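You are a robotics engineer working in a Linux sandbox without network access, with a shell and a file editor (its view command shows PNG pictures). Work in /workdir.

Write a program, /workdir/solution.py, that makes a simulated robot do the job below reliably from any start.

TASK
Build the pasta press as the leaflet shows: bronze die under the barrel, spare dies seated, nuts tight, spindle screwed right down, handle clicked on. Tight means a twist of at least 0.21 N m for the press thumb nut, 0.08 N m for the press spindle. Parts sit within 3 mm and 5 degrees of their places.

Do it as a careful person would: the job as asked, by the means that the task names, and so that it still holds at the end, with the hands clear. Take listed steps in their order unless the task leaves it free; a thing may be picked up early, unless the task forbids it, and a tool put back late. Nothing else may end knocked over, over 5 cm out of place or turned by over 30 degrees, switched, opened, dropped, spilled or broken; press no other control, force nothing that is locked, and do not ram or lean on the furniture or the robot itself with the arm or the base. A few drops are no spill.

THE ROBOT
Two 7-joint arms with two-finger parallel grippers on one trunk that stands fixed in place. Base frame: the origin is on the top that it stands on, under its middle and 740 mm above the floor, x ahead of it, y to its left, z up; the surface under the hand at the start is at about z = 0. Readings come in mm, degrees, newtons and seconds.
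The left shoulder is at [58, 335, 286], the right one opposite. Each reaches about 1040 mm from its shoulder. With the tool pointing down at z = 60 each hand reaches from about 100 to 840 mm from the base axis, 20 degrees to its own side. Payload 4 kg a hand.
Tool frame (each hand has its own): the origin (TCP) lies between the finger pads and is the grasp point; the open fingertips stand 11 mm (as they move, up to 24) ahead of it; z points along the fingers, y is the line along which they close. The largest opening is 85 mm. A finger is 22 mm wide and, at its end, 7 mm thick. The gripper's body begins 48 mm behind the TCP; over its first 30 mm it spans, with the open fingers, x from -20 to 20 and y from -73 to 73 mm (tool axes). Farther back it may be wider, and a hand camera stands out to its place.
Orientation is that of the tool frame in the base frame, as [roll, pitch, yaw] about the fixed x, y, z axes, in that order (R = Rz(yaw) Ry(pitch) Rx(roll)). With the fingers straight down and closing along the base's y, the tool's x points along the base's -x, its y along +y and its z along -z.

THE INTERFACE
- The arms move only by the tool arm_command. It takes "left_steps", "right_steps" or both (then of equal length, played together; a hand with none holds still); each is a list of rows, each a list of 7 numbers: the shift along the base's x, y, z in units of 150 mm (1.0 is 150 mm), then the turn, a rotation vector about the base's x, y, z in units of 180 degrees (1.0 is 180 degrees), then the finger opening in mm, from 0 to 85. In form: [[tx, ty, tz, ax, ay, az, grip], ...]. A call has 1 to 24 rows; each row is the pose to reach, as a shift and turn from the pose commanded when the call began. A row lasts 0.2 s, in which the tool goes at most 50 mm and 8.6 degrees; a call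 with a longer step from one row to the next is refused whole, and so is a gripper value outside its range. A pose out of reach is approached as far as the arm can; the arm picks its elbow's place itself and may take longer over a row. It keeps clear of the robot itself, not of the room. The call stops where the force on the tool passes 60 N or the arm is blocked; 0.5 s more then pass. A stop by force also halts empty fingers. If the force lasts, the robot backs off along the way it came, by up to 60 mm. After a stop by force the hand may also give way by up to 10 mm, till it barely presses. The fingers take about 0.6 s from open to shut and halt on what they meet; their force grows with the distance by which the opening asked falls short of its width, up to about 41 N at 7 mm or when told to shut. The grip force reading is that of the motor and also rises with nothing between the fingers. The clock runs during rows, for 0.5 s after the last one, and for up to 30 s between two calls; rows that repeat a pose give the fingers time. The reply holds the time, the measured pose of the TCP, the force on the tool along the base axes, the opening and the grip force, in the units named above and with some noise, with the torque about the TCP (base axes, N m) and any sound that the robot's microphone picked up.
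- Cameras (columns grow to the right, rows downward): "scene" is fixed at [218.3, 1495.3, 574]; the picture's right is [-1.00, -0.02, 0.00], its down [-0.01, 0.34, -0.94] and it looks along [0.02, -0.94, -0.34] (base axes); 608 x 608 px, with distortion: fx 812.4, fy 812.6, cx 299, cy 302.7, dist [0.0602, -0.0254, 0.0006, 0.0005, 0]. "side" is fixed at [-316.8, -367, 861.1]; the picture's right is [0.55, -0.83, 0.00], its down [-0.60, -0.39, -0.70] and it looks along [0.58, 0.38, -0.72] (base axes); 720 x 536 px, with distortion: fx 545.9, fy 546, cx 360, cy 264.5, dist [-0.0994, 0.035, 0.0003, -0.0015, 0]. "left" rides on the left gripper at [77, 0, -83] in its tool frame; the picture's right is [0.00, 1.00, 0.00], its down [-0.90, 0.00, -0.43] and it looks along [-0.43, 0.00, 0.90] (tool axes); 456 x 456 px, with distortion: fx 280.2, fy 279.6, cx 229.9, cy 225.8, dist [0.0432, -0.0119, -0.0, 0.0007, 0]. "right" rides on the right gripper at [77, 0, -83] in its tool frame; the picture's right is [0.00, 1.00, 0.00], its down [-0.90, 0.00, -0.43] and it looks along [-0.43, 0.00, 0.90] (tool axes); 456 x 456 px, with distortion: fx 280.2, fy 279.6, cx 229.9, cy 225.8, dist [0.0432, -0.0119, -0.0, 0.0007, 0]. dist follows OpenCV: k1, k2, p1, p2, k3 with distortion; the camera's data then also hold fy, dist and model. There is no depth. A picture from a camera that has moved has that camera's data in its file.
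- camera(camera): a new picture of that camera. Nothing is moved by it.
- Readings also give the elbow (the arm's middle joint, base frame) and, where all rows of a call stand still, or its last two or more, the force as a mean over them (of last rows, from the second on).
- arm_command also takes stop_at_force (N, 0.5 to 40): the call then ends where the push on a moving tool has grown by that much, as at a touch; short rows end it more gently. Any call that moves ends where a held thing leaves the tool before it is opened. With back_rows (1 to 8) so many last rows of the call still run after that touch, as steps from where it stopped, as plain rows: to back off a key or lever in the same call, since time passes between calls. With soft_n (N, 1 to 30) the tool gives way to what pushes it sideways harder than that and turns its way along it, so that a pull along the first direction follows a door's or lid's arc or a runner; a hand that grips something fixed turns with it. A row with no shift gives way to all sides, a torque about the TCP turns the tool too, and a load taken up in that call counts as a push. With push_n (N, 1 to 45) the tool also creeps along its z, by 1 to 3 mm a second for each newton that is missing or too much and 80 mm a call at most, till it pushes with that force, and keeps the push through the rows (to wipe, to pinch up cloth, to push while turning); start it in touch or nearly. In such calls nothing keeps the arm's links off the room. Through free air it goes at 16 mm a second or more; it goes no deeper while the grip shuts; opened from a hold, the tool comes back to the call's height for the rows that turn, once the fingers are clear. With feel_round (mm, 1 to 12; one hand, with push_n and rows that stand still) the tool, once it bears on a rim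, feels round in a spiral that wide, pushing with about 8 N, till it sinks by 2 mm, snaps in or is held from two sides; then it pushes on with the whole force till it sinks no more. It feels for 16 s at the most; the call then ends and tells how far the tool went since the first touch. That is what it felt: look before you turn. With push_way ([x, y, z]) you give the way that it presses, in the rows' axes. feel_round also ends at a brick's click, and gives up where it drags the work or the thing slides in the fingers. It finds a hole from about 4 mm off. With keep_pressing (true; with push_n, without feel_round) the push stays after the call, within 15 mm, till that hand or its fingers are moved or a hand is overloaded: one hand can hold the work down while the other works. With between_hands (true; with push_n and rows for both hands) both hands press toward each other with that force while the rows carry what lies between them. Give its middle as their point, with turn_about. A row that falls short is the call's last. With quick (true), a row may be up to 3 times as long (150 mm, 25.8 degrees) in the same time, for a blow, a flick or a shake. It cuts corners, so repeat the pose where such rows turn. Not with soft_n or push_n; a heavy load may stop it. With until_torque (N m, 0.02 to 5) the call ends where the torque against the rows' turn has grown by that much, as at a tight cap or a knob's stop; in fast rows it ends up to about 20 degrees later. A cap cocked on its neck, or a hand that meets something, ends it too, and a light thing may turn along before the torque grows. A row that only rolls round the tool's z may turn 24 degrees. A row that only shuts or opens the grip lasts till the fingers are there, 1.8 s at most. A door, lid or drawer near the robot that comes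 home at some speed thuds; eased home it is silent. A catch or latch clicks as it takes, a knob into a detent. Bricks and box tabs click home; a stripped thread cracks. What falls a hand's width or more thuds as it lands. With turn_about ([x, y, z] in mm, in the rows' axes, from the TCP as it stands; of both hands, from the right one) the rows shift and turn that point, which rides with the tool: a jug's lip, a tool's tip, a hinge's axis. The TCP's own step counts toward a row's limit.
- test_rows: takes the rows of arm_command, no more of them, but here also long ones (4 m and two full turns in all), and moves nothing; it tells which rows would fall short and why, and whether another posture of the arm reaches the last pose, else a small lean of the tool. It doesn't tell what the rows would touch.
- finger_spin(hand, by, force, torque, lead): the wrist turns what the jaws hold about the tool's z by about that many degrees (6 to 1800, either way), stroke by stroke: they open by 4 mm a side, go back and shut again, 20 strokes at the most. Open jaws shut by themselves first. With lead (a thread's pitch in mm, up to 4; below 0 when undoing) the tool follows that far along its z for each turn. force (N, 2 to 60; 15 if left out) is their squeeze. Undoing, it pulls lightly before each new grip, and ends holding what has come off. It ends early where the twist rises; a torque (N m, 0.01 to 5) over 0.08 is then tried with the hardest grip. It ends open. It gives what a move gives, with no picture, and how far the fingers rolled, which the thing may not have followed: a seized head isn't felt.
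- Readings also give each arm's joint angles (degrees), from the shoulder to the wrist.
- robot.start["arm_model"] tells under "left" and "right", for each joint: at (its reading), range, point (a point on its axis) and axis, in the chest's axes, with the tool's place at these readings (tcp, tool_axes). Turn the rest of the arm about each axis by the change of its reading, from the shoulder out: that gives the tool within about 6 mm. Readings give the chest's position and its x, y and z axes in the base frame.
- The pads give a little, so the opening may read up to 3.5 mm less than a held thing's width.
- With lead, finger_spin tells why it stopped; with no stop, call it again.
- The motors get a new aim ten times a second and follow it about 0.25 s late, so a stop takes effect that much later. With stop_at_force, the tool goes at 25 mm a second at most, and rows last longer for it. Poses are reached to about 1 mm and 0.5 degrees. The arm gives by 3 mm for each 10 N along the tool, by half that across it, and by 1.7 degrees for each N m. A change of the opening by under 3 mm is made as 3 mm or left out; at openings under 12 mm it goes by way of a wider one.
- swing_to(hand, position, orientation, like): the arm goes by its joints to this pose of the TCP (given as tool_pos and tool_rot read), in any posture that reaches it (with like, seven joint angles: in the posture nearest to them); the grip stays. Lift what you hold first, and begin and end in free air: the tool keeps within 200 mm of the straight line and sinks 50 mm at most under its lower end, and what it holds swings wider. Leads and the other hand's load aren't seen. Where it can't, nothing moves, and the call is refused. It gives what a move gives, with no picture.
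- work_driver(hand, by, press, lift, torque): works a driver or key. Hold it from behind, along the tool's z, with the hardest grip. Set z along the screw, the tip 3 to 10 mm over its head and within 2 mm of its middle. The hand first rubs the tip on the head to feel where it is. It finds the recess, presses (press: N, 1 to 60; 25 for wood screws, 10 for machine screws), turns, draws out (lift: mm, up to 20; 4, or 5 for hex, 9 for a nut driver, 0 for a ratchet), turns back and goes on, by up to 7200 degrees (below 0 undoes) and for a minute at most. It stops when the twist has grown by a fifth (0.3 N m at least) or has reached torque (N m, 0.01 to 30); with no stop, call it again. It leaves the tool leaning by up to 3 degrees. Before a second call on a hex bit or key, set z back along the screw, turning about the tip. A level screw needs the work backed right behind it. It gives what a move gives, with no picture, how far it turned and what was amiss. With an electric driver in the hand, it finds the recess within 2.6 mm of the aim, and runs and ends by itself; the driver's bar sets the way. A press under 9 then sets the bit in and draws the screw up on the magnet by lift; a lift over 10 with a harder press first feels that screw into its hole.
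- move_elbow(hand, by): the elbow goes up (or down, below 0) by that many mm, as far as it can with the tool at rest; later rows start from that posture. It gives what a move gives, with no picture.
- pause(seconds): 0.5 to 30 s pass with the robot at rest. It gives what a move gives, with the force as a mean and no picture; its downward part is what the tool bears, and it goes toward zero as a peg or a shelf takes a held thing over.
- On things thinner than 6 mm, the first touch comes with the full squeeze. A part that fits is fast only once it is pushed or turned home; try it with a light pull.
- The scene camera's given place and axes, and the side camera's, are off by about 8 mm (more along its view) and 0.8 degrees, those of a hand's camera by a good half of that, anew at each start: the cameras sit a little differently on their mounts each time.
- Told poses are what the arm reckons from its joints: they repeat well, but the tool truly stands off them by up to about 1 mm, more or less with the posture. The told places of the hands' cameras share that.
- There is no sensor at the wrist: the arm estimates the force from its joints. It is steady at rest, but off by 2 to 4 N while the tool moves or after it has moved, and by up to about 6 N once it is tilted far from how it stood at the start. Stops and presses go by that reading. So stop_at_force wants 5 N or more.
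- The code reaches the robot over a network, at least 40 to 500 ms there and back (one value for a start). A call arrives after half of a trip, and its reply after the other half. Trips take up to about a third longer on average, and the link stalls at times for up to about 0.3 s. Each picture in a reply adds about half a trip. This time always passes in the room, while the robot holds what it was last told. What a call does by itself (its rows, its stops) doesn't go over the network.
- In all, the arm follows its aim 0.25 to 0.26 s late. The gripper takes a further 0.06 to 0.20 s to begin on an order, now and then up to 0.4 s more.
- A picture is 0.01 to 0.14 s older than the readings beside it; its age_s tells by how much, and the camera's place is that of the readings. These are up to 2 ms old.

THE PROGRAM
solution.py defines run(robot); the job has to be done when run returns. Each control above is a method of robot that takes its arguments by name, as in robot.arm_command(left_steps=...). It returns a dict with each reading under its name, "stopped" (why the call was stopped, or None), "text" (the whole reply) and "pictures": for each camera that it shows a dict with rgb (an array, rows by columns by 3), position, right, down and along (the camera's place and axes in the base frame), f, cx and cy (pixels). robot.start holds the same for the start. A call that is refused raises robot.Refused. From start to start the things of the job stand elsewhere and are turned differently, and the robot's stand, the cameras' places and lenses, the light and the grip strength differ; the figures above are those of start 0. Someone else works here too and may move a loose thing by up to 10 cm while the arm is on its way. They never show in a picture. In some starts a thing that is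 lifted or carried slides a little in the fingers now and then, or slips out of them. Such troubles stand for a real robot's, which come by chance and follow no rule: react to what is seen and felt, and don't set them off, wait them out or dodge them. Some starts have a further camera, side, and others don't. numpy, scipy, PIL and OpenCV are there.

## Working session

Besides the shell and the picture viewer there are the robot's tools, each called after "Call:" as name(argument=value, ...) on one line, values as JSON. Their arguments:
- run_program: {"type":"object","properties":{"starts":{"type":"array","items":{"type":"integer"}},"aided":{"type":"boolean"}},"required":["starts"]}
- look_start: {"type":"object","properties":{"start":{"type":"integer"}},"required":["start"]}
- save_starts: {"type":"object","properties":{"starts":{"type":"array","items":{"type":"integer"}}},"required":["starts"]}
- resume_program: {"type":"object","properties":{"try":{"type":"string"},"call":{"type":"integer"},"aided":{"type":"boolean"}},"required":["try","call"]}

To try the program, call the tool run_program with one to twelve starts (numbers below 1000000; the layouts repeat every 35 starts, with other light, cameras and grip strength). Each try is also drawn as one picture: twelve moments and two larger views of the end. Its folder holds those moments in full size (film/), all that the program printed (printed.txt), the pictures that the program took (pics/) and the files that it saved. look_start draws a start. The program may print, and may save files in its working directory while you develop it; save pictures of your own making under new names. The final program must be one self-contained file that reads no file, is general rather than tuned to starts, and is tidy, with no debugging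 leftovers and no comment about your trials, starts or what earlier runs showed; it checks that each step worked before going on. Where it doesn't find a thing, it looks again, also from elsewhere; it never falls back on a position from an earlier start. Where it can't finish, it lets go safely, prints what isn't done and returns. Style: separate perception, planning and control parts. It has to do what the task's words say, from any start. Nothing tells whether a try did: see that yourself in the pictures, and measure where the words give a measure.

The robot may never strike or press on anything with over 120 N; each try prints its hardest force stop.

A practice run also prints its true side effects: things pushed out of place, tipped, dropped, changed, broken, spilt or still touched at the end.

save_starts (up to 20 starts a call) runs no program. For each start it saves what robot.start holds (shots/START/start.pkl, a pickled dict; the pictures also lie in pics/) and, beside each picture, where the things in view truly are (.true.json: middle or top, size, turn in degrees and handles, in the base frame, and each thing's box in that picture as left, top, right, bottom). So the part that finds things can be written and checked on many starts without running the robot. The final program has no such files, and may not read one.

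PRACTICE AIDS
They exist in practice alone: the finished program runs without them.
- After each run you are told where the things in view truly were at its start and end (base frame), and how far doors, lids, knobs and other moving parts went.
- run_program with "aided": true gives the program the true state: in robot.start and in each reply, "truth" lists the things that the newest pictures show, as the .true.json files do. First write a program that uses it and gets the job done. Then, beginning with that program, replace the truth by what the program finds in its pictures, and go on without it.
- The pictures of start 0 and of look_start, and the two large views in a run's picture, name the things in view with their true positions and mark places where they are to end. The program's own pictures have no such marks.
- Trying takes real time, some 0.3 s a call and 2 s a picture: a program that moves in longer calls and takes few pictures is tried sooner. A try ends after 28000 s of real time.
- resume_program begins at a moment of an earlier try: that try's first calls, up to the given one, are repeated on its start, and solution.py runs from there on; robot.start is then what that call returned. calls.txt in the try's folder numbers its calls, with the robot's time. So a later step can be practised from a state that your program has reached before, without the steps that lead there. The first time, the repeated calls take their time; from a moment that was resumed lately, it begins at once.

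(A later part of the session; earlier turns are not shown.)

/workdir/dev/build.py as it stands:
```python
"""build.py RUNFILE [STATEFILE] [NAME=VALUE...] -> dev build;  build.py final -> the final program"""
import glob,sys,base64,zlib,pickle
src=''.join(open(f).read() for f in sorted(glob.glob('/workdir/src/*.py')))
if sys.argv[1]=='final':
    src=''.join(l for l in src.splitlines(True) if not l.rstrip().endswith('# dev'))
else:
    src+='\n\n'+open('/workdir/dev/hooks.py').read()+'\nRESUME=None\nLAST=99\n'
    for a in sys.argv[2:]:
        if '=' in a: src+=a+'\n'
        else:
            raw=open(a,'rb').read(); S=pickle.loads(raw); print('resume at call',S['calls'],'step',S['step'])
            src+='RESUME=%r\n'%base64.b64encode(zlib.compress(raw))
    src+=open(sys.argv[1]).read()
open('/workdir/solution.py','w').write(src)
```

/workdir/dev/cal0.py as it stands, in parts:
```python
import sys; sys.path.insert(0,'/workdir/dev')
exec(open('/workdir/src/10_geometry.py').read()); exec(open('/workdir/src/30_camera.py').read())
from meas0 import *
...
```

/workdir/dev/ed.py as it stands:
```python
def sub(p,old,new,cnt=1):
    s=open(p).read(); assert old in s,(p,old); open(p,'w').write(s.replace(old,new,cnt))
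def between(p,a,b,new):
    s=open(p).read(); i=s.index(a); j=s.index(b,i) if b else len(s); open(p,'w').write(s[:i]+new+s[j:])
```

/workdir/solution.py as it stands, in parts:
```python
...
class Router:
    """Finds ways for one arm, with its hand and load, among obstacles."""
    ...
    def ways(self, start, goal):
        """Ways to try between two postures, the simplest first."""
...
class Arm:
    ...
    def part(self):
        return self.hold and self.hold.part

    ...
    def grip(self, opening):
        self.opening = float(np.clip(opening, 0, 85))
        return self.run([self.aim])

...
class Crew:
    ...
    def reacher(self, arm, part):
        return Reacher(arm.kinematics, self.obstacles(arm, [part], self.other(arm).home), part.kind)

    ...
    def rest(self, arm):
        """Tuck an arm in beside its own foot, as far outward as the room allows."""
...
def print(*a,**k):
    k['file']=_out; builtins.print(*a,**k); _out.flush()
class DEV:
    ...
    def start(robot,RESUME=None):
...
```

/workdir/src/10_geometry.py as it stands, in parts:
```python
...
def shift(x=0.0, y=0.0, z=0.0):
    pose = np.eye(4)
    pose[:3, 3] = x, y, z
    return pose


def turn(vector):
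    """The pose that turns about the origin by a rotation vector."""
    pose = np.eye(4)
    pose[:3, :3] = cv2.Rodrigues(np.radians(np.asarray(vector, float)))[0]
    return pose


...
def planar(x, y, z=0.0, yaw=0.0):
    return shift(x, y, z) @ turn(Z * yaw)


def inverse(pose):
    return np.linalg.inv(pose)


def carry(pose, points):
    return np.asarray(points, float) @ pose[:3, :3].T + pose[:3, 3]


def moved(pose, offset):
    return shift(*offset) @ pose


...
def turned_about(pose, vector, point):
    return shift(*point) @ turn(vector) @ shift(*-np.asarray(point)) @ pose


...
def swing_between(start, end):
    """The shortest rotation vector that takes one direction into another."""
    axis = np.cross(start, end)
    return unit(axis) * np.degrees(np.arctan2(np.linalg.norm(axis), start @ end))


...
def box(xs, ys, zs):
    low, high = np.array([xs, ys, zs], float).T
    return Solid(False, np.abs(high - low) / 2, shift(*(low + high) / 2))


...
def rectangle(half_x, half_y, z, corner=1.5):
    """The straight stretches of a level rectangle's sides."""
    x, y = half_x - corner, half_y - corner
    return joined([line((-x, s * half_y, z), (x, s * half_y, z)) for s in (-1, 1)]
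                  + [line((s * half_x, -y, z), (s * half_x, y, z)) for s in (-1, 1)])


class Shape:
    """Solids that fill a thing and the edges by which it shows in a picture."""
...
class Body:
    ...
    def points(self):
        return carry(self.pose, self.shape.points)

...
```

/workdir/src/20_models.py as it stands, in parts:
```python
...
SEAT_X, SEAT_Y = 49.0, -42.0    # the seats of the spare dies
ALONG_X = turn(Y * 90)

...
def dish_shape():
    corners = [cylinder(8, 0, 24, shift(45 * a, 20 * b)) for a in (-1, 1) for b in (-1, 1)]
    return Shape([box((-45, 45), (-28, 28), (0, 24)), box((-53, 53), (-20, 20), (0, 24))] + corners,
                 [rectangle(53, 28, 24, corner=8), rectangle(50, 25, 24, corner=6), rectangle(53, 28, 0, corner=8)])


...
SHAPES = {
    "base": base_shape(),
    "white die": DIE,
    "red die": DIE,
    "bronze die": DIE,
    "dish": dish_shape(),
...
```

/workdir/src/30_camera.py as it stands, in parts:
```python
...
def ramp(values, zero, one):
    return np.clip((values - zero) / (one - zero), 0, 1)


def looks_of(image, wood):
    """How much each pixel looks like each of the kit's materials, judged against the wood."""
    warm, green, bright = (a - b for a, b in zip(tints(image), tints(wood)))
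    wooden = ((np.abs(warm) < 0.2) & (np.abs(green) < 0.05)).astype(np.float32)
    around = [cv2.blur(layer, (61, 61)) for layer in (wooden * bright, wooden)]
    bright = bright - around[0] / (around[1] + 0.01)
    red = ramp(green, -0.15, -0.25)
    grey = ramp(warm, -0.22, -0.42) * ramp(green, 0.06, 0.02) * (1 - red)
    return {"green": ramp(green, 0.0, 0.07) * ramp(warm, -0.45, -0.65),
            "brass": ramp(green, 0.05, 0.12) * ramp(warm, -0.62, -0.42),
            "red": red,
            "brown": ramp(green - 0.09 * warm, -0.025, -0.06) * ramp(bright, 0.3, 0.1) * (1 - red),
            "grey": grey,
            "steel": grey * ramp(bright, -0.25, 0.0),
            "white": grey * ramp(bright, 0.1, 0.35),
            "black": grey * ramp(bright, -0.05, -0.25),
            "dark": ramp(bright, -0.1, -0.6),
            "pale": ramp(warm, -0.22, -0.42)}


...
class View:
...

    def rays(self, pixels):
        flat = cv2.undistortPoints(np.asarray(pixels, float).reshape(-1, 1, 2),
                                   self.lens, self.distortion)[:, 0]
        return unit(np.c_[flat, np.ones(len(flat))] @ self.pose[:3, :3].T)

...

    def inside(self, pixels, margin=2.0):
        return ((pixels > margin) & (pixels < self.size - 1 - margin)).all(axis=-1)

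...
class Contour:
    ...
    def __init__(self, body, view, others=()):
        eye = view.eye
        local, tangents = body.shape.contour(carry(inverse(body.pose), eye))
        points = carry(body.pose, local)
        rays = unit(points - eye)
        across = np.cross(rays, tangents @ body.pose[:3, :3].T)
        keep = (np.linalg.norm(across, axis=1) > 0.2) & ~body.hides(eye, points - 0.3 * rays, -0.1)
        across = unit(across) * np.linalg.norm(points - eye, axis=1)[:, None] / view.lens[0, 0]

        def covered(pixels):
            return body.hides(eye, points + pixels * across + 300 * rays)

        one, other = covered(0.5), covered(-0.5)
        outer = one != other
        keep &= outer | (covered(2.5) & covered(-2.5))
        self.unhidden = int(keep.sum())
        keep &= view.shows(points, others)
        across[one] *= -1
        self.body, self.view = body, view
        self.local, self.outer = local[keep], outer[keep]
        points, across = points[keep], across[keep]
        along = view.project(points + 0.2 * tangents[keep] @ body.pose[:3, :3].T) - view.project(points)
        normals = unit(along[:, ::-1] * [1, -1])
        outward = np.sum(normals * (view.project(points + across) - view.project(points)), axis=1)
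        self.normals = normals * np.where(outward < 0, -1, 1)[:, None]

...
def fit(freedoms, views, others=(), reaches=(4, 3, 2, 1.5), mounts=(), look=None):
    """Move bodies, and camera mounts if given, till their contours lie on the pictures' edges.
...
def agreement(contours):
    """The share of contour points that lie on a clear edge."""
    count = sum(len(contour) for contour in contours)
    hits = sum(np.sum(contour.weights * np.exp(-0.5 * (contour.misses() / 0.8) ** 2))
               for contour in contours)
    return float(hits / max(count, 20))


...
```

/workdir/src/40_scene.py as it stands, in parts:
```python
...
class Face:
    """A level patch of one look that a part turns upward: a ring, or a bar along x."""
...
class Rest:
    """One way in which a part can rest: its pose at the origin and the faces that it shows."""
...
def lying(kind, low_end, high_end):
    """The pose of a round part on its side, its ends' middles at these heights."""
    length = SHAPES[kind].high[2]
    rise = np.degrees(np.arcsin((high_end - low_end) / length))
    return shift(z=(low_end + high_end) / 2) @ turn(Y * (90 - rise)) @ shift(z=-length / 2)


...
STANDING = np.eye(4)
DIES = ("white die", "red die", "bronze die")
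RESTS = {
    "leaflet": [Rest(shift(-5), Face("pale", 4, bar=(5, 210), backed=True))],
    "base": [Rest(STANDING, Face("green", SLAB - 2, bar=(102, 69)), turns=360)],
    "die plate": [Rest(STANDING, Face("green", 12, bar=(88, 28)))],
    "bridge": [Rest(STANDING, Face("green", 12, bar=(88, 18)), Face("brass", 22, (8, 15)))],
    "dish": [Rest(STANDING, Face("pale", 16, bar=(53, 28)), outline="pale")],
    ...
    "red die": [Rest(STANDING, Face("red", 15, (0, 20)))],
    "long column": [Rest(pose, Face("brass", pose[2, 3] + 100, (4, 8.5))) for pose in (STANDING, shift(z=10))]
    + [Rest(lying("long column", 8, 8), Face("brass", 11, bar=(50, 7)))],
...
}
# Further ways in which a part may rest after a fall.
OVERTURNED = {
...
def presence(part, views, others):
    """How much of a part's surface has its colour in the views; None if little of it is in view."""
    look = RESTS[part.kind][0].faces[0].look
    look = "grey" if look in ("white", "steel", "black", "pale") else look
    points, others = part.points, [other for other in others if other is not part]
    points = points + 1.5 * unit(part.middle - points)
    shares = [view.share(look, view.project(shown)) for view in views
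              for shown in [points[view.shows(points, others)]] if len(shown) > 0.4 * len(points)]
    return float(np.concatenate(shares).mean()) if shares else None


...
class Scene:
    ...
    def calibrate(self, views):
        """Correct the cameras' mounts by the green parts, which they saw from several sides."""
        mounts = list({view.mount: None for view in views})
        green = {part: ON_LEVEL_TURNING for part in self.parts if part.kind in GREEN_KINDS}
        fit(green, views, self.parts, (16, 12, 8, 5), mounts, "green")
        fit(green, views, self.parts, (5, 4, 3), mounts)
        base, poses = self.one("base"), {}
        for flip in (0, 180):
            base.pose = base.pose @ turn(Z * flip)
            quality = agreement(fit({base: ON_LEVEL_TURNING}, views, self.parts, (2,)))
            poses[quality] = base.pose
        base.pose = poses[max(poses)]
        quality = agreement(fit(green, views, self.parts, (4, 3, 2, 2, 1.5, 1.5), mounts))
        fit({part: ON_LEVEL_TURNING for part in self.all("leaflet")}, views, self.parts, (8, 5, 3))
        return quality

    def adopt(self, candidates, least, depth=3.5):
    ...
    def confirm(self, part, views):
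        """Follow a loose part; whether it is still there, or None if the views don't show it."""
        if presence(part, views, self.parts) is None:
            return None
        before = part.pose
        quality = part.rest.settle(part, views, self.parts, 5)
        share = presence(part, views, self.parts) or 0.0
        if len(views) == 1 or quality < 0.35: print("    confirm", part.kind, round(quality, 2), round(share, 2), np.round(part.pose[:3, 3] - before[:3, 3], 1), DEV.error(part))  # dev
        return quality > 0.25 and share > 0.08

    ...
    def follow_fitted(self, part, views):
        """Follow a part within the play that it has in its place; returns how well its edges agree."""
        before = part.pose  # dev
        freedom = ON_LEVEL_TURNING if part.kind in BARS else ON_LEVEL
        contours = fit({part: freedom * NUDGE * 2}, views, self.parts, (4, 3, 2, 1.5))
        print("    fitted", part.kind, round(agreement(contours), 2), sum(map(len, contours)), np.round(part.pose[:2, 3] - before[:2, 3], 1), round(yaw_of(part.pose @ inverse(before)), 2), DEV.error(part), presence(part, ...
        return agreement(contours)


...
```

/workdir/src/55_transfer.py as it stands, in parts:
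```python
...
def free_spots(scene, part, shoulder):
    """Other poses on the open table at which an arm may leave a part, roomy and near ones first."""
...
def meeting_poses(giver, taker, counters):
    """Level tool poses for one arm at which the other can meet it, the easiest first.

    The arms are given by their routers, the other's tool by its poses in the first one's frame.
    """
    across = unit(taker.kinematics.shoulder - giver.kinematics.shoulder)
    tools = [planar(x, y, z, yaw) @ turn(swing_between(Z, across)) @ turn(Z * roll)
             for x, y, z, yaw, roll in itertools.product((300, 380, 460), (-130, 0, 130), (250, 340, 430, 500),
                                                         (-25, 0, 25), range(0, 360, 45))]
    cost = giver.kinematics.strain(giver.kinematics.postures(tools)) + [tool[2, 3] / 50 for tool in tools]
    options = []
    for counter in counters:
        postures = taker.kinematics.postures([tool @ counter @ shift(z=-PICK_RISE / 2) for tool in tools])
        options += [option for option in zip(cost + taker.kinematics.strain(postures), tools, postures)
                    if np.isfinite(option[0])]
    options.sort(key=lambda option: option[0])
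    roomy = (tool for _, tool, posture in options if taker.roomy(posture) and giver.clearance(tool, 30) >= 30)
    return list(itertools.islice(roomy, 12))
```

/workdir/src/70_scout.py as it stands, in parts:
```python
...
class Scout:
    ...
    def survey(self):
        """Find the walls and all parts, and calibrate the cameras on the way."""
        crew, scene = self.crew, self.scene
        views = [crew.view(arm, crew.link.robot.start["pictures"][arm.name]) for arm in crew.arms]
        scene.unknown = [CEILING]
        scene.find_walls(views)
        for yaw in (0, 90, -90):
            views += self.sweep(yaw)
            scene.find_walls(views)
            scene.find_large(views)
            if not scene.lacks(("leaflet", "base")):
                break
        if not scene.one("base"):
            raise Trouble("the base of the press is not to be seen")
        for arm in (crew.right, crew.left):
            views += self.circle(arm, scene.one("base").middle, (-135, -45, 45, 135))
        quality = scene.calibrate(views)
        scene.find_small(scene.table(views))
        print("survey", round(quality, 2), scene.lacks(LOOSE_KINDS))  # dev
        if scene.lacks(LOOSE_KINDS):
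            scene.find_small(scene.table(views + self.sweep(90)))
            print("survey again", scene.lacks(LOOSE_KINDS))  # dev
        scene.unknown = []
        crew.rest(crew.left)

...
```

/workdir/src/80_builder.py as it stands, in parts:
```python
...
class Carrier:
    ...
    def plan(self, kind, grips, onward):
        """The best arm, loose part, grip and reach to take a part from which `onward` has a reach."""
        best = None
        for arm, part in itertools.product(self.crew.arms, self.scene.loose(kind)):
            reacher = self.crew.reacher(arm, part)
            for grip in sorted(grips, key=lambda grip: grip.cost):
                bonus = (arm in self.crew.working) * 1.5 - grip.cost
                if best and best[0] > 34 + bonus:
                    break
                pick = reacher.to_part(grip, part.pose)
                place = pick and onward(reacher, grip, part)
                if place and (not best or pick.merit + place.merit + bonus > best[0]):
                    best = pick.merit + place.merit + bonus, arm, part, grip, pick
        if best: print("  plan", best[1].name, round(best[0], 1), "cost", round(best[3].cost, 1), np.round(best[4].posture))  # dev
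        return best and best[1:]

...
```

```bash
cd /workdir && cat src/10_geometry.py; sed -n 75,200p src/20_models.py
```

```text
import copy
import functools
import itertools
import warnings

import cv2
import numpy as np
from scipy import ndimage, spatial
from scipy.spatial.transform import Rotation


# ======================================================================================
# Geometry.  Lengths are in mm, angles in degrees, poses are 4 x 4 matrices.
# ======================================================================================

X, Y, Z = np.eye(3)


def shift(x=0.0, y=0.0, z=0.0):
    pose = np.eye(4)
    pose[:3, 3] = x, y, z
    return pose


def turn(vector):
    """The pose that turns about the origin by a rotation vector."""
    pose = np.eye(4)
    pose[:3, :3] = cv2.Rodrigues(np.radians(np.asarray(vector, float)))[0]
    return pose


def turn_of(pose):
    return Rotation.from_matrix(pose[:3, :3]).as_rotvec(degrees=True)


def planar(x, y, z=0.0, yaw=0.0):
    return shift(x, y, z) @ turn(Z * yaw)


def inverse(pose):
    return np.linalg.inv(pose)


def carry(pose, points):
    return np.asarray(points, float) @ pose[:3, :3].T + pose[:3, 3]


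def moved(pose, offset):
    return shift(*offset) @ pose


def raised(pose, height):
    return shift(z=height) @ pose


def turned_about(pose, vector, point):
    return shift(*point) @ turn(vector) @ shift(*-np.asarray(point)) @ pose


def unit(vector):
    return vector / np.maximum(np.linalg.norm(vector, axis=-1, keepdims=True), 1e-9)


def wrap(angle):
    return (angle + 180.0) % 360.0 - 180.0


def heading(vector):
    return float(np.degrees(np.arctan2(vector[1], vector[0])))


def yaw_of(pose):
    return heading(pose[:3, 0])


def swing_between(start, end):
    """The shortest rotation vector that takes one direction into another."""
    axis = np.cross(start, end)
    return unit(axis) * np.degrees(np.arctan2(np.linalg.norm(axis), start @ end))


def distance(a, b):
    return float(np.linalg.norm(a[:3, 3] - b[:3, 3]))


def angle_between(a, b):
    cosine = (np.sum(a[:3, :3] * b[:3, :3]) - 1) / 2
    return float(np.degrees(np.arccos(np.clip(cosine, -1, 1))))


def alike(a, b, length, angle):
    return distance(a, b) < length and angle_between(a, b) < angle


POINTING_DOWN = np.diag([1.0, -1.0, -1.0, 1.0])


def tool_pose(position, yaw, lean=0.0):
    """The tool pointing down with its camera toward `yaw`, leaning toward the camera's side."""
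    return planar(*position, yaw) @ turn(Y * lean) @ POINTING_DOWN


def yaw_and_swing(pose):
    """A tool's orientation as a yaw that follows a swing away from pointing down."""
    swing = swing_between(-Z, pose[:3, 2])
    yaw = yaw_of(turn(-swing) @ pose)
    return yaw, turn(-Z * yaw)[:3, :3] @ swing


class Solid:
    """A box, or a round solid whose radius grows along its z by `flare`, by half sizes and pose."""

    def __init__(self, round_, half, pose, flare=0.0):
        self.round = round_
        self.half = np.array(half, float)
        self.pose = pose
        self.flare = flare
        self.from_body = inverse(pose)

    def radius(self, z):
        return self.half[0] + self.flare * z

    def distance(self, points):
        """Signed distance of points, given in the body's frame."""
        local = carry(self.from_body, points)
        if self.round:
            over = np.stack([np.hypot(local[..., 0], local[..., 1]) - self.radius(local[..., 2]),
                             np.abs(local[..., 2]) - self.half[2]], axis=-1)
        else:
            over = np.abs(local) - self.half
        return np.linalg.norm(np.maximum(over, 0), axis=-1) + np.minimum(over.max(axis=-1), 0)

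    def hides(self, eye, points, grow):
        """Which points lie behind the solid, grown by so much, as seen from the eye."""
        eye = carry(self.from_body, eye)
        ray = carry(self.from_body, points) - eye
        ray[np.abs(ray) < 1e-9] = 1e-9
        half = self.half + grow
        one, other = (-half - eye) / ray, (half - eye) / ray
        enter, leave = np.minimum(one, other), np.maximum(one, other)
        if self.round:
            radius, widening = self.radius(eye[2]) + grow, self.flare * ray[:, 2]
            a = ray[:, 0] ** 2 + ray[:, 1] ** 2 - widening ** 2
            b = ray[:, :2] @ eye[:2] - widening * radius
            root = np.sqrt(np.maximum(b * b - a * (eye[:2] @ eye[:2] - radius ** 2), 0))
            enter[:, 0] = enter[:, 1] = np.where((a < 0) & (widening < 0), 0, (-b - root) / a)
            leave[:, 0] = leave[:, 1] = np.where((a < 0) & (widening > 0), 1, (-b + root) / a)
        return np.maximum(enter.max(axis=1), 0) < np.minimum(leave.min(axis=1), 1)

    def surface(self, spacing):
        """Points spread over the surface, in the body's frame."""
        x, y, z = (np.linspace(-h, h, int(np.ceil(2 * h / spacing)) + 1) for h in self.half)
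        grid = np.stack(np.meshgrid(x, y, z), axis=-1).reshape(-1, 3)
        grid = grid[(np.abs(grid) > self.half - 1e-6).any(axis=1)]
        if self.round:
            square = np.abs(grid[:, :2]).max(axis=1, keepdims=True)
            grid[:, :2] = unit(grid[:, :2]) * square * self.radius(grid[:, 2:]) / self.half[0]
        return carry(self.pose, grid)


def box(xs, ys, zs):
    low, high = np.array([xs, ys, zs], float).T
    return Solid(False, np.abs(high - low) / 2, shift(*(low + high) / 2))


def cone(radii, low, high, frame=np.eye(4)):
    radius, flare = sum(radii) / 2, (radii[1] - radii[0]) / (high - low)
    return Solid(True, (radius, radius, (high - low) / 2), frame @ shift(z=(low + high) / 2), flare)


def cylinder(radius, low, high, frame=np.eye(4)):
    return cone((radius, radius), low, high, frame)


def frame_along(start, end):
    """A pose at one point whose z runs toward another."""
    return shift(*start) @ turn(swing_between(Z, unit(end - start)))


def ring(radius, z, frame=np.eye(4)):
    """A circular edge as points and tangents."""
    angle = np.linspace(0, 2 * np.pi, int(np.clip(3 * radius, 20, 56)), endpoint=False)
    radial = np.stack([np.cos(angle), np.sin(angle), 0 * angle], axis=1)
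    return carry(frame, radius * radial + z * Z), np.cross(Z, radial) @ frame[:3, :3].T


def line(start, end, spacing=4.0):
    """A straight edge as points and tangents."""
    start, end = np.array(start, float), np.array(end, float)
    count = max(2, int(np.linalg.norm(end - start) / spacing))
    along = (np.arange(count)[:, None] + 0.5) / count
    return start + along * (end - start), np.tile(unit(end - start), (count, 1))


def joined(edges):
    return tuple(np.concatenate(parts) for parts in zip(*edges))


def rectangle(half_x, half_y, z, corner=1.5):
    """The straight stretches of a level rectangle's sides."""
    x, y = half_x - corner, half_y - corner
    return joined([line((-x, s * half_y, z), (x, s * half_y, z)) for s in (-1, 1)]
                  + [line((s * half_x, -y, z), (s * half_x, y, z)) for s in (-1, 1)])


class Shape:
    """Solids that fill a thing and the edges by which it shows in a picture."""

    def __init__(self, solids, edges=None, spacing=7.0):
        self.solids = solids
        self.edges = joined(edges) if edges else (np.zeros((0, 3)), np.zeros((0, 3)))
        self.skins = [solid.surface(spacing) for solid in solids]
        self.points = np.concatenate(self.skins)
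        self.hull = self.points[spatial.ConvexHull(self.points).vertices]
        self.low, self.high = self.points.min(axis=0), self.points.max(axis=0)
        self.middle = (self.low + self.high) / 2
        self.radius = float(np.linalg.norm(self.points - self.middle, axis=1).max())

    def distance(self, points):
        return np.min([solid.distance(points) for solid in self.solids], axis=0)

    def hides(self, eye, points, grow=0.0):
        return np.any([solid.hides(eye, points, grow) for solid in self.solids], axis=0)

    def contour(self, eye):
        """The fixed edges and the flanks of the round solids, as seen from the eye."""
        edges = [self.edges]
        for solid in self.solids:
            x, y, z = carry(solid.from_body, eye)
            half, cosine = solid.half[2] - 1, solid.radius(z) / max(np.hypot(x, y), 1e-9)
            if solid.round and half > 1.4 and abs(cosine) < 0.67:
                for side in (-1, 1):
                    angle = np.arctan2(y, x) + side * np.arccos(cosine)
                    radial = np.array([np.cos(angle), np.sin(angle), 0])
                    ends = [solid.radius(level) * radial + level * Z for level in (-half, half)]
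                    edges.append(line(*carry(solid.pose, ends), spacing=2.5))
        return joined(edges)


class Body:
    """A shape at a pose."""

    def __init__(self, shape, pose):
        self.shape = shape
        self.pose = pose

    @property
    def middle(self):
        return carry(self.pose, self.shape.middle)

    @property
    def points(self):
        return carry(self.pose, self.shape.points)

    def distance(self, points):
        return self.shape.distance(carry(inverse(self.pose), points))

    def hides(self, eye, points, grow=0.0):
        rays, offset = unit(points - eye), self.middle - eye
        near = offset @ offset - (rays @ offset) ** 2 < (self.shape.radius + abs(grow)) ** 2
        hidden = np.zeros(len(points), bool)
        if near.any():
            back = inverse(self.pose)
            hidden[near] = self.shape.hides(carry(back, eye), carry(back, points[near]), grow)
        return hidden
    "piston": turned_part([(18, 0, 15), (9, 15, 75)]),
    "bridge": cross_piece(18, [cylinder(15, 12, 22)], [ring(15, 22), ring(15, 12)]),
    "nut": turned_part([(8, 0, 5), (14, 5, 15)], [(4, 15), (4, 0)]),
    "spindle": turned_part([(7, 0, 66), (14, 66, 82), (5.5, 82, 96)]),
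    "handle": handle_shape(),
    "rack": rack_shape(),
    "leaflet": leaflet_shape(),
}


class Part(Body):
    def __init__(self, kind, pose):
        super().__init__(SHAPES[kind], pose)
        self.kind = kind
        self.rest = None        # the way in which it rests while it is loose
        self.score = 0.0        # how well it matched when it was sought on the table
        self.step = None        # the step by which it was put on the press

    @property
    def fitted(self):
        return self.step is not None


def merged(parts):
    """Parts as one body, in the frame of the first."""
    solids, edges = [], []
    for part in parts:
        offset = inverse(parts[0].pose) @ part.pose
        points, tangents = part.shape.edges
        solids += [Solid(solid.round, solid.half, offset @ solid.pose, solid.flare)
                   for solid in part.shape.solids]
        edges.append((carry(offset, points), tangents @ offset[:3, :3].T))
    return Body(Shape(solids, edges, spacing=15), parts[0].pose)


def fingertip(opening):
    """How far the fingertips stand ahead of the TCP; they swing on 57 mm links."""
    return 24.2 - 57.15 + np.sqrt(57.15 ** 2 - (opening / 2 - 6) ** 2)


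def strut(start, end, half_across, half_thick):
    """A bar between two points that lie in the tool's x-z or y-z plane."""
    start, end = np.array(start, float), np.array(end, float)
    pose = shift(*(start + end) / 2) @ turn(swing_between(Z, unit(end - start)))
    half = (half_across, half_thick) if start[0] == end[0] else (half_thick, half_across)
    return Solid(False, (*half, np.linalg.norm(end - start) / 2), pose)


def both_fingers(opening, half_width, across, behind):
    """A box on each finger: from its pad outward, and from its tip backward."""
    return [box((-half_width, half_width), side * (opening / 2 + np.array(across)),
                fingertip(opening) - np.array(behind)) for side in (-1, 1)]


def tip_solids(opening):
    return both_fingers(opening, 11, (0, 7), (0, 38)) + both_fingers(opening, 8, (7, 14), (6, 44))


def linkage_solids(opening):
    half, tip = opening / 2, fingertip(opening)
    solids = both_fingers(opening, 14, (2, 33), (41, 56))
    for side in (-1, 1):
        solids += [strut((0, side * (half + 7), tip - 40), (0, side * 12.7, -82), 19.5, 7),
                   strut((0, side * (half + 26), tip - 48),
                         (0, side * (58 + 0.1 * opening), -64 - 0.33 * opening), 9, 8)]
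    return solids + [box((-16, 16), (-28, 28), (-62, -48)), box((-16, 16), (-44, 44), (-100, -62))]


WRIST_AND_CAMERA = [cylinder(39, -150, -100), cylinder(42, -260, -150),
                    box((-58, -31), (-17, 17), (-123, -82)),
                    Solid(False, (14, 14, 14), shift(82, 0, -99.5) @ turn(Y * -25.4)),
                    strut((36, 0, -123), (72, 0, -106), 6, 5),
                    box((30, 87), (-34, 34), (-172, -140)), box((30, 76), (-47, 47), (-172, -140))]


class Hand:
    """The hand's shapes in the tool's frame, at one opening."""

    def __init__(self, opening):
        tips, linkage = tip_solids(opening), linkage_solids(opening)
        self.tips = Shape(tips)
        self.fingers = Shape(tips + linkage)
        self.upper = Shape(linkage + WRIST_AND_CAMERA)
        self.whole = Shape(tips + linkage + WRIST_AND_CAMERA)


_hands = functools.cache(Hand)


def hand(opening):
    return _hands(round(opening))


FOOT = Shape([cylinder(48, 0, 220), cylinder(74, 220, 340)], spacing=12)
UPPER_ARM = Shape([cylinder(52, 0, 421), cylinder(70, 370, 470)], spacing=20)
FOREARM = Shape([cylinder(52, 0, 365)], spacing=20)
WRIST = Shape([cylinder(50, -355, -260)], spacing=20)
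TRUNK = Body(Shape([cylinder(44, 0, 70), box((-110, 55), (-30, 30), (70, 110)),
                    cylinder(26, 0, 800, shift(z=90) @ turn(Y * -20))], spacing=12), np.eye(4))
```

```bash
cd /workdir && python3 dev/build.py final && wc -l solution.py && awk 'length>110{print FILENAME":"FNR": "$0}' solution.py | cut -c1-170; cat > dev/lint.py <<'E'
import ast,sys,collections,re,builtins
src=open('/workdir/solution.py').read(); T=ast.parse(src)
for f in ast.walk(T):
    if isinstance(f,ast.FunctionDef):
        st={n.id for n in ast.walk(f) if isinstance(n,ast.Name) and isinstance(n.ctx,ast.Store)}|{a.arg for a in f.args.args}
        ld={n.id for n in ast.walk(f) if isinstance(n,ast.Name) and isinstance(n.ctx,ast.Load)}
        u=st-ld-{'_','self'}
        if u: print('unused',f.name,f.lineno,u)
words=collections.Counter(n.id for n in ast.walk(T) if isinstance(n,ast.Name) and isinstance(n.ctx,ast.Load))+collections.Counter(n.attr for n in ast.walk(T) if isinstance(n,ast.Attribute) and isinstance(n.ctx,ast.Load))
defs=set()
for n in ast.walk(T):
    if isinstance(n,(ast.FunctionDef,ast.ClassDef)): defs.add(n.name)
    if isinstance(n,ast.Attribute) and isinstance(n.ctx,ast.Store): defs.add(n.attr)
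    if isinstance(n,(ast.Import,ast.ImportFrom)): defs|={(a.asname or a.name) for a in n.names}
    if isinstance(n,ast.Name) and isinstance(n.ctx,ast.Store): defs.add(n.id)
    if isinstance(n,ast.arg): defs.add(n.arg)
print('never used',sorted(d for d in defs if not words[d] and not d.startswith('__')))
print('undefined',sorted({n.id for n in ast.walk(T) if isinstance(n,ast.Name) and isinstance(n.ctx,ast.Load)}-defs-set(dir(builtins))))
E
python3 dev/lint.py
```

```text
2581 solution.py
solution.py:300:                  [rectangle(53, 28, 24, corner=8), rectangle(50, 25, 24, corner=6), rectangle(53, 28, 0, corner=8)])
solution.py:832:     "short column": [Rest(pose, Face("steel", pose[2, 3] + 62, (4.5, 10))) for pose in (STANDING, shift(z=10))]
solution.py:838:     **{kind: [Rest(lying(kind, 20, 20), Face(RESTS[kind][0].faces[0].look, 33, bar=(9, 17)))] for kind in DIES},
solution.py:937:         turns = [Z * yaw for yaw in ((0, -10, 10) if part.rest.turns > 1 else (0,))] + list(180 * start[:3, :2].T)
solution.py:1664:         router = Router(self.kinematics, self.obstacles, grip.opening, (SHAPES[self.kind], inverse(grip.pose)))
solution.py:1761:     others = spatial.cKDTree(np.concatenate([body.points[:, :2] for body in scene.bodies if body is not part]))
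solution.py:1763:     outlines = [10 * np.unique((carry(pose, part.shape.points)[:, :2] / 10).round(), axis=0) for pose in poses]
solution.py:1794:              for x, y, z, yaw, roll in itertools.product((300, 380, 460), (-130, 0, 130), (250, 340, 430, 500),
solution.py:2311:             reacher, spots = self.crew.reacher(arm, part), free_spots(self.scene, part, arm.kinematics.shoulder)
unused confirm 1082 {'before'}
unused survey 2115 {'quality'}
never used ['_', 'on_level', 'unhidden', 'yaw_and_swing']
undefined ['refusal', 'trouble']
```

```bash
cd /workdir && grep -n '"dark"' src/* | cut -c1-80; python3 - <<'E'
exec(open('dev/ed.py').read())
G,M,C,S,T,B='src/10_geometry.py','src/20_models.py','src/30_camera.py','src/40_scene.py','src/55_transfer.py','src/80_builder.py'
sub(G,'import copy\n','''"""Builds the pasta press with a two-armed robot, in the order of the leaflet.

Perception fits models of the kit's parts to the pictures of the hand cameras.  Planning chooses
the arm, the grip and a clear way for each transfer.  Control moves the arms, checks each step by
sight, touch and sound, and looks again where a part has been moved or lost.
"""

import copy
''')
between(G,'def yaw_and_swing','class Solid','')
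between(C,'    def rays(self','    def inside(','')
sub(C,'        self.unhidden = int(keep.sum())\n','')
sub(C,'''            "dark": ramp(bright, -0.1, -0.6),\n''','')
sub(M,'''    return Shape([box((-45, 45), (-28, 28), (0, 24)), box((-53, 53), (-20, 20), (0, 24))] + corners,
                 [rectangle(53, 28, 24, corner=8), rectangle(50, 25, 24, corner=6), rectangle(53, 28, 0, corner=8)])''','''    edges = [rectangle(53, 28, 24, corner=8), rectangle(50, 25, 24, corner=6), rectangle(53, 28, 0, corner=8)]
    return Shape([box((-45, 45), (-28, 28), (0, 24)), box((-53, 53), (-20, 20), (0, 24))] + corners, edges)''')
sub(S,'''    "long column": [Rest(pose, Face("brass", pose[2, 3] + 100, (4, 8.5))) for pose in (STANDING, shift(z=10))]''','''    "long column": [Rest(shift(z=foot), Face("brass", foot + 100, (4, 8.5))) for foot in (0, RACK_TOP)]''')
sub(S,'''    "short column": [Rest(pose, Face("steel", pose[2, 3] + 62, (4.5, 10))) for pose in (STANDING, shift(z=10))]''','''    "short column": [Rest(shift(z=foot), Face("steel", foot + 62, (4.5, 10))) for foot in (0, RACK_TOP)]''')
sub(M,'''ALONG_X = ''','''RACK_TOP = 10.0                 # top of the board on whose pegs some parts may stand
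ALONG_X = ''')
sub(S,'''    **{kind: [Rest(lying(kind, 20, 20), Face(RESTS[kind][0].faces[0].look, 33, bar=(9, 17)))] for kind in DIES},''','''    **{kind: [Rest(lying(kind, 20, 20), Face(LOOKS[kind], 33, bar=(9, 17)))] for kind in DIES},''')
sub(S,'''# Further ways in which''','''LOOKS = {kind: ways[0].faces[0].look for kind, ways in RESTS.items()}
# Further ways in which''')
sub(S,'''    look = RESTS[part.kind][0].faces[0].look
    look = "grey" if look in ("white", "steel", "black", "pale") else look
''','''    look = "grey" if LOOKS[part.kind] in ("white", "steel", "black", "pale") else LOOKS[part.kind]
''')
sub(S,'''        turns = [Z * yaw for yaw in ((0, -10, 10) if part.rest.turns > 1 else (0,))] + list(180 * start[:3, :2].T)
        for part.pose in [turned_about(start, vector, middle) for vector in turns] + \\
                [moved(start, length * way) for length in (4, 10) for way in (X, -X, Y, -Y)]:
''','''        yaws = (0, -10, 10) if part.rest.turns > 1 else (0,)
        turns = [Z * yaw for yaw in yaws] + [180 * start[:3, 0], 180 * start[:3, 1]]
        poses = [turned_about(start, vector, middle) for vector in turns]
        poses += [moved(start, length * way) for length in (4, 10) for way in (X, -X, Y, -Y)]
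        for pose in poses:
            part.pose = pose
''')
sub(S,'''        before = part.pose
        quality = part.rest.settle''','''        before = part.pose  # dev
        quality = part.rest.settle''')
sub(S,'''        quality = agreement(fit(green, views, self.parts, (4, 3, 2, 2, 1.5, 1.5), mounts))
''','''        fit(green, views, self.parts, (4, 3, 2, 2, 1.5, 1.5), mounts)
''')
sub(S,'''views, self.parts, (8, 5, 3))
        return quality
''','''views, self.parts, (8, 5, 3))
''')
sub('src/70_scout.py','quality = scene.calibrate(views)','scene.calibrate(views)')
sub('src/70_scout.py','print("survey", round(quality, 2), ','print("survey", ')
sub(T,'''        router = Router(self.kinematics, self.obstacles, grip.opening, (SHAPES[self.kind], inverse(grip.pose)))
''','''        load = SHAPES[self.kind], inverse(grip.pose)
        router = Router(self.kinematics, self.obstacles, grip.opening, load)
''')
sub(T,'''    others = spatial.cKDTree(np.concatenate([body.points[:, :2] for body in scene.bodies if body is not part]))
''','''    others = spatial.cKDTree(np.vstack([body.points[:, :2] for body in scene.bodies if body is not part]))
''')
sub(T,'''    outlines = [10 * np.unique((carry(pose, part.shape.points)[:, :2] / 10).round(), axis=0) for pose in poses]
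''','''    outlines = [np.unique(carry(pose, part.shape.points)[:, :2].round(-1), axis=0) for pose in poses]
''')
sub(T,'''    tools = [planar(x, y, z, yaw) @ turn(swing_between(Z, across)) @ turn(Z * roll)
             for x, y, z, yaw, roll in itertools.product((300, 380, 460), (-130, 0, 130), (250, 340, 430, 500),
                                                         (-25, 0, 25), range(0, 360, 45))]
''','''    spots = itertools.product((300, 380, 460), (-130, 0, 130), (250, 340, 430, 500), (-25, 0, 25))
    tools = [planar(*spot) @ turn(swing_between(Z, across)) @ turn(Z * roll)
             for spot in spots for roll in range(0, 360, 45)]
''')
sub(B,'''            reacher, spots = self.crew.reacher(arm, part), free_spots(self.scene, part, arm.kinematics.shoulder)
''','''            reacher = self.crew.reacher(arm, part)
            spots = free_spots(self.scene, part, arm.kinematics.shoulder)
''')
E
python3 dev/build.py final && wc -l solution.py && awk 'length>110{print FILENAME":"FNR": "$0}' solution.py | cut -c1-170; python3 dev/lint.py; python3 -c "
import time;t=time.time();exec(open('solution.py').read());print(time.time()-t)"; python3 dev/dry2.py 028_start61 028_start59 | cut -c1-300
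```

```text
src/30_camera.py:33:            "dark": ramp(bright, -0.1, -0.6),
2574 solution.py
never used ['_']
undefined ['refusal', 'trouble']
0.8195631504058838
028_start61 21s 
028_start59 25s red die:l17/18c1>>l16/16 **spindle: no plan place**
```

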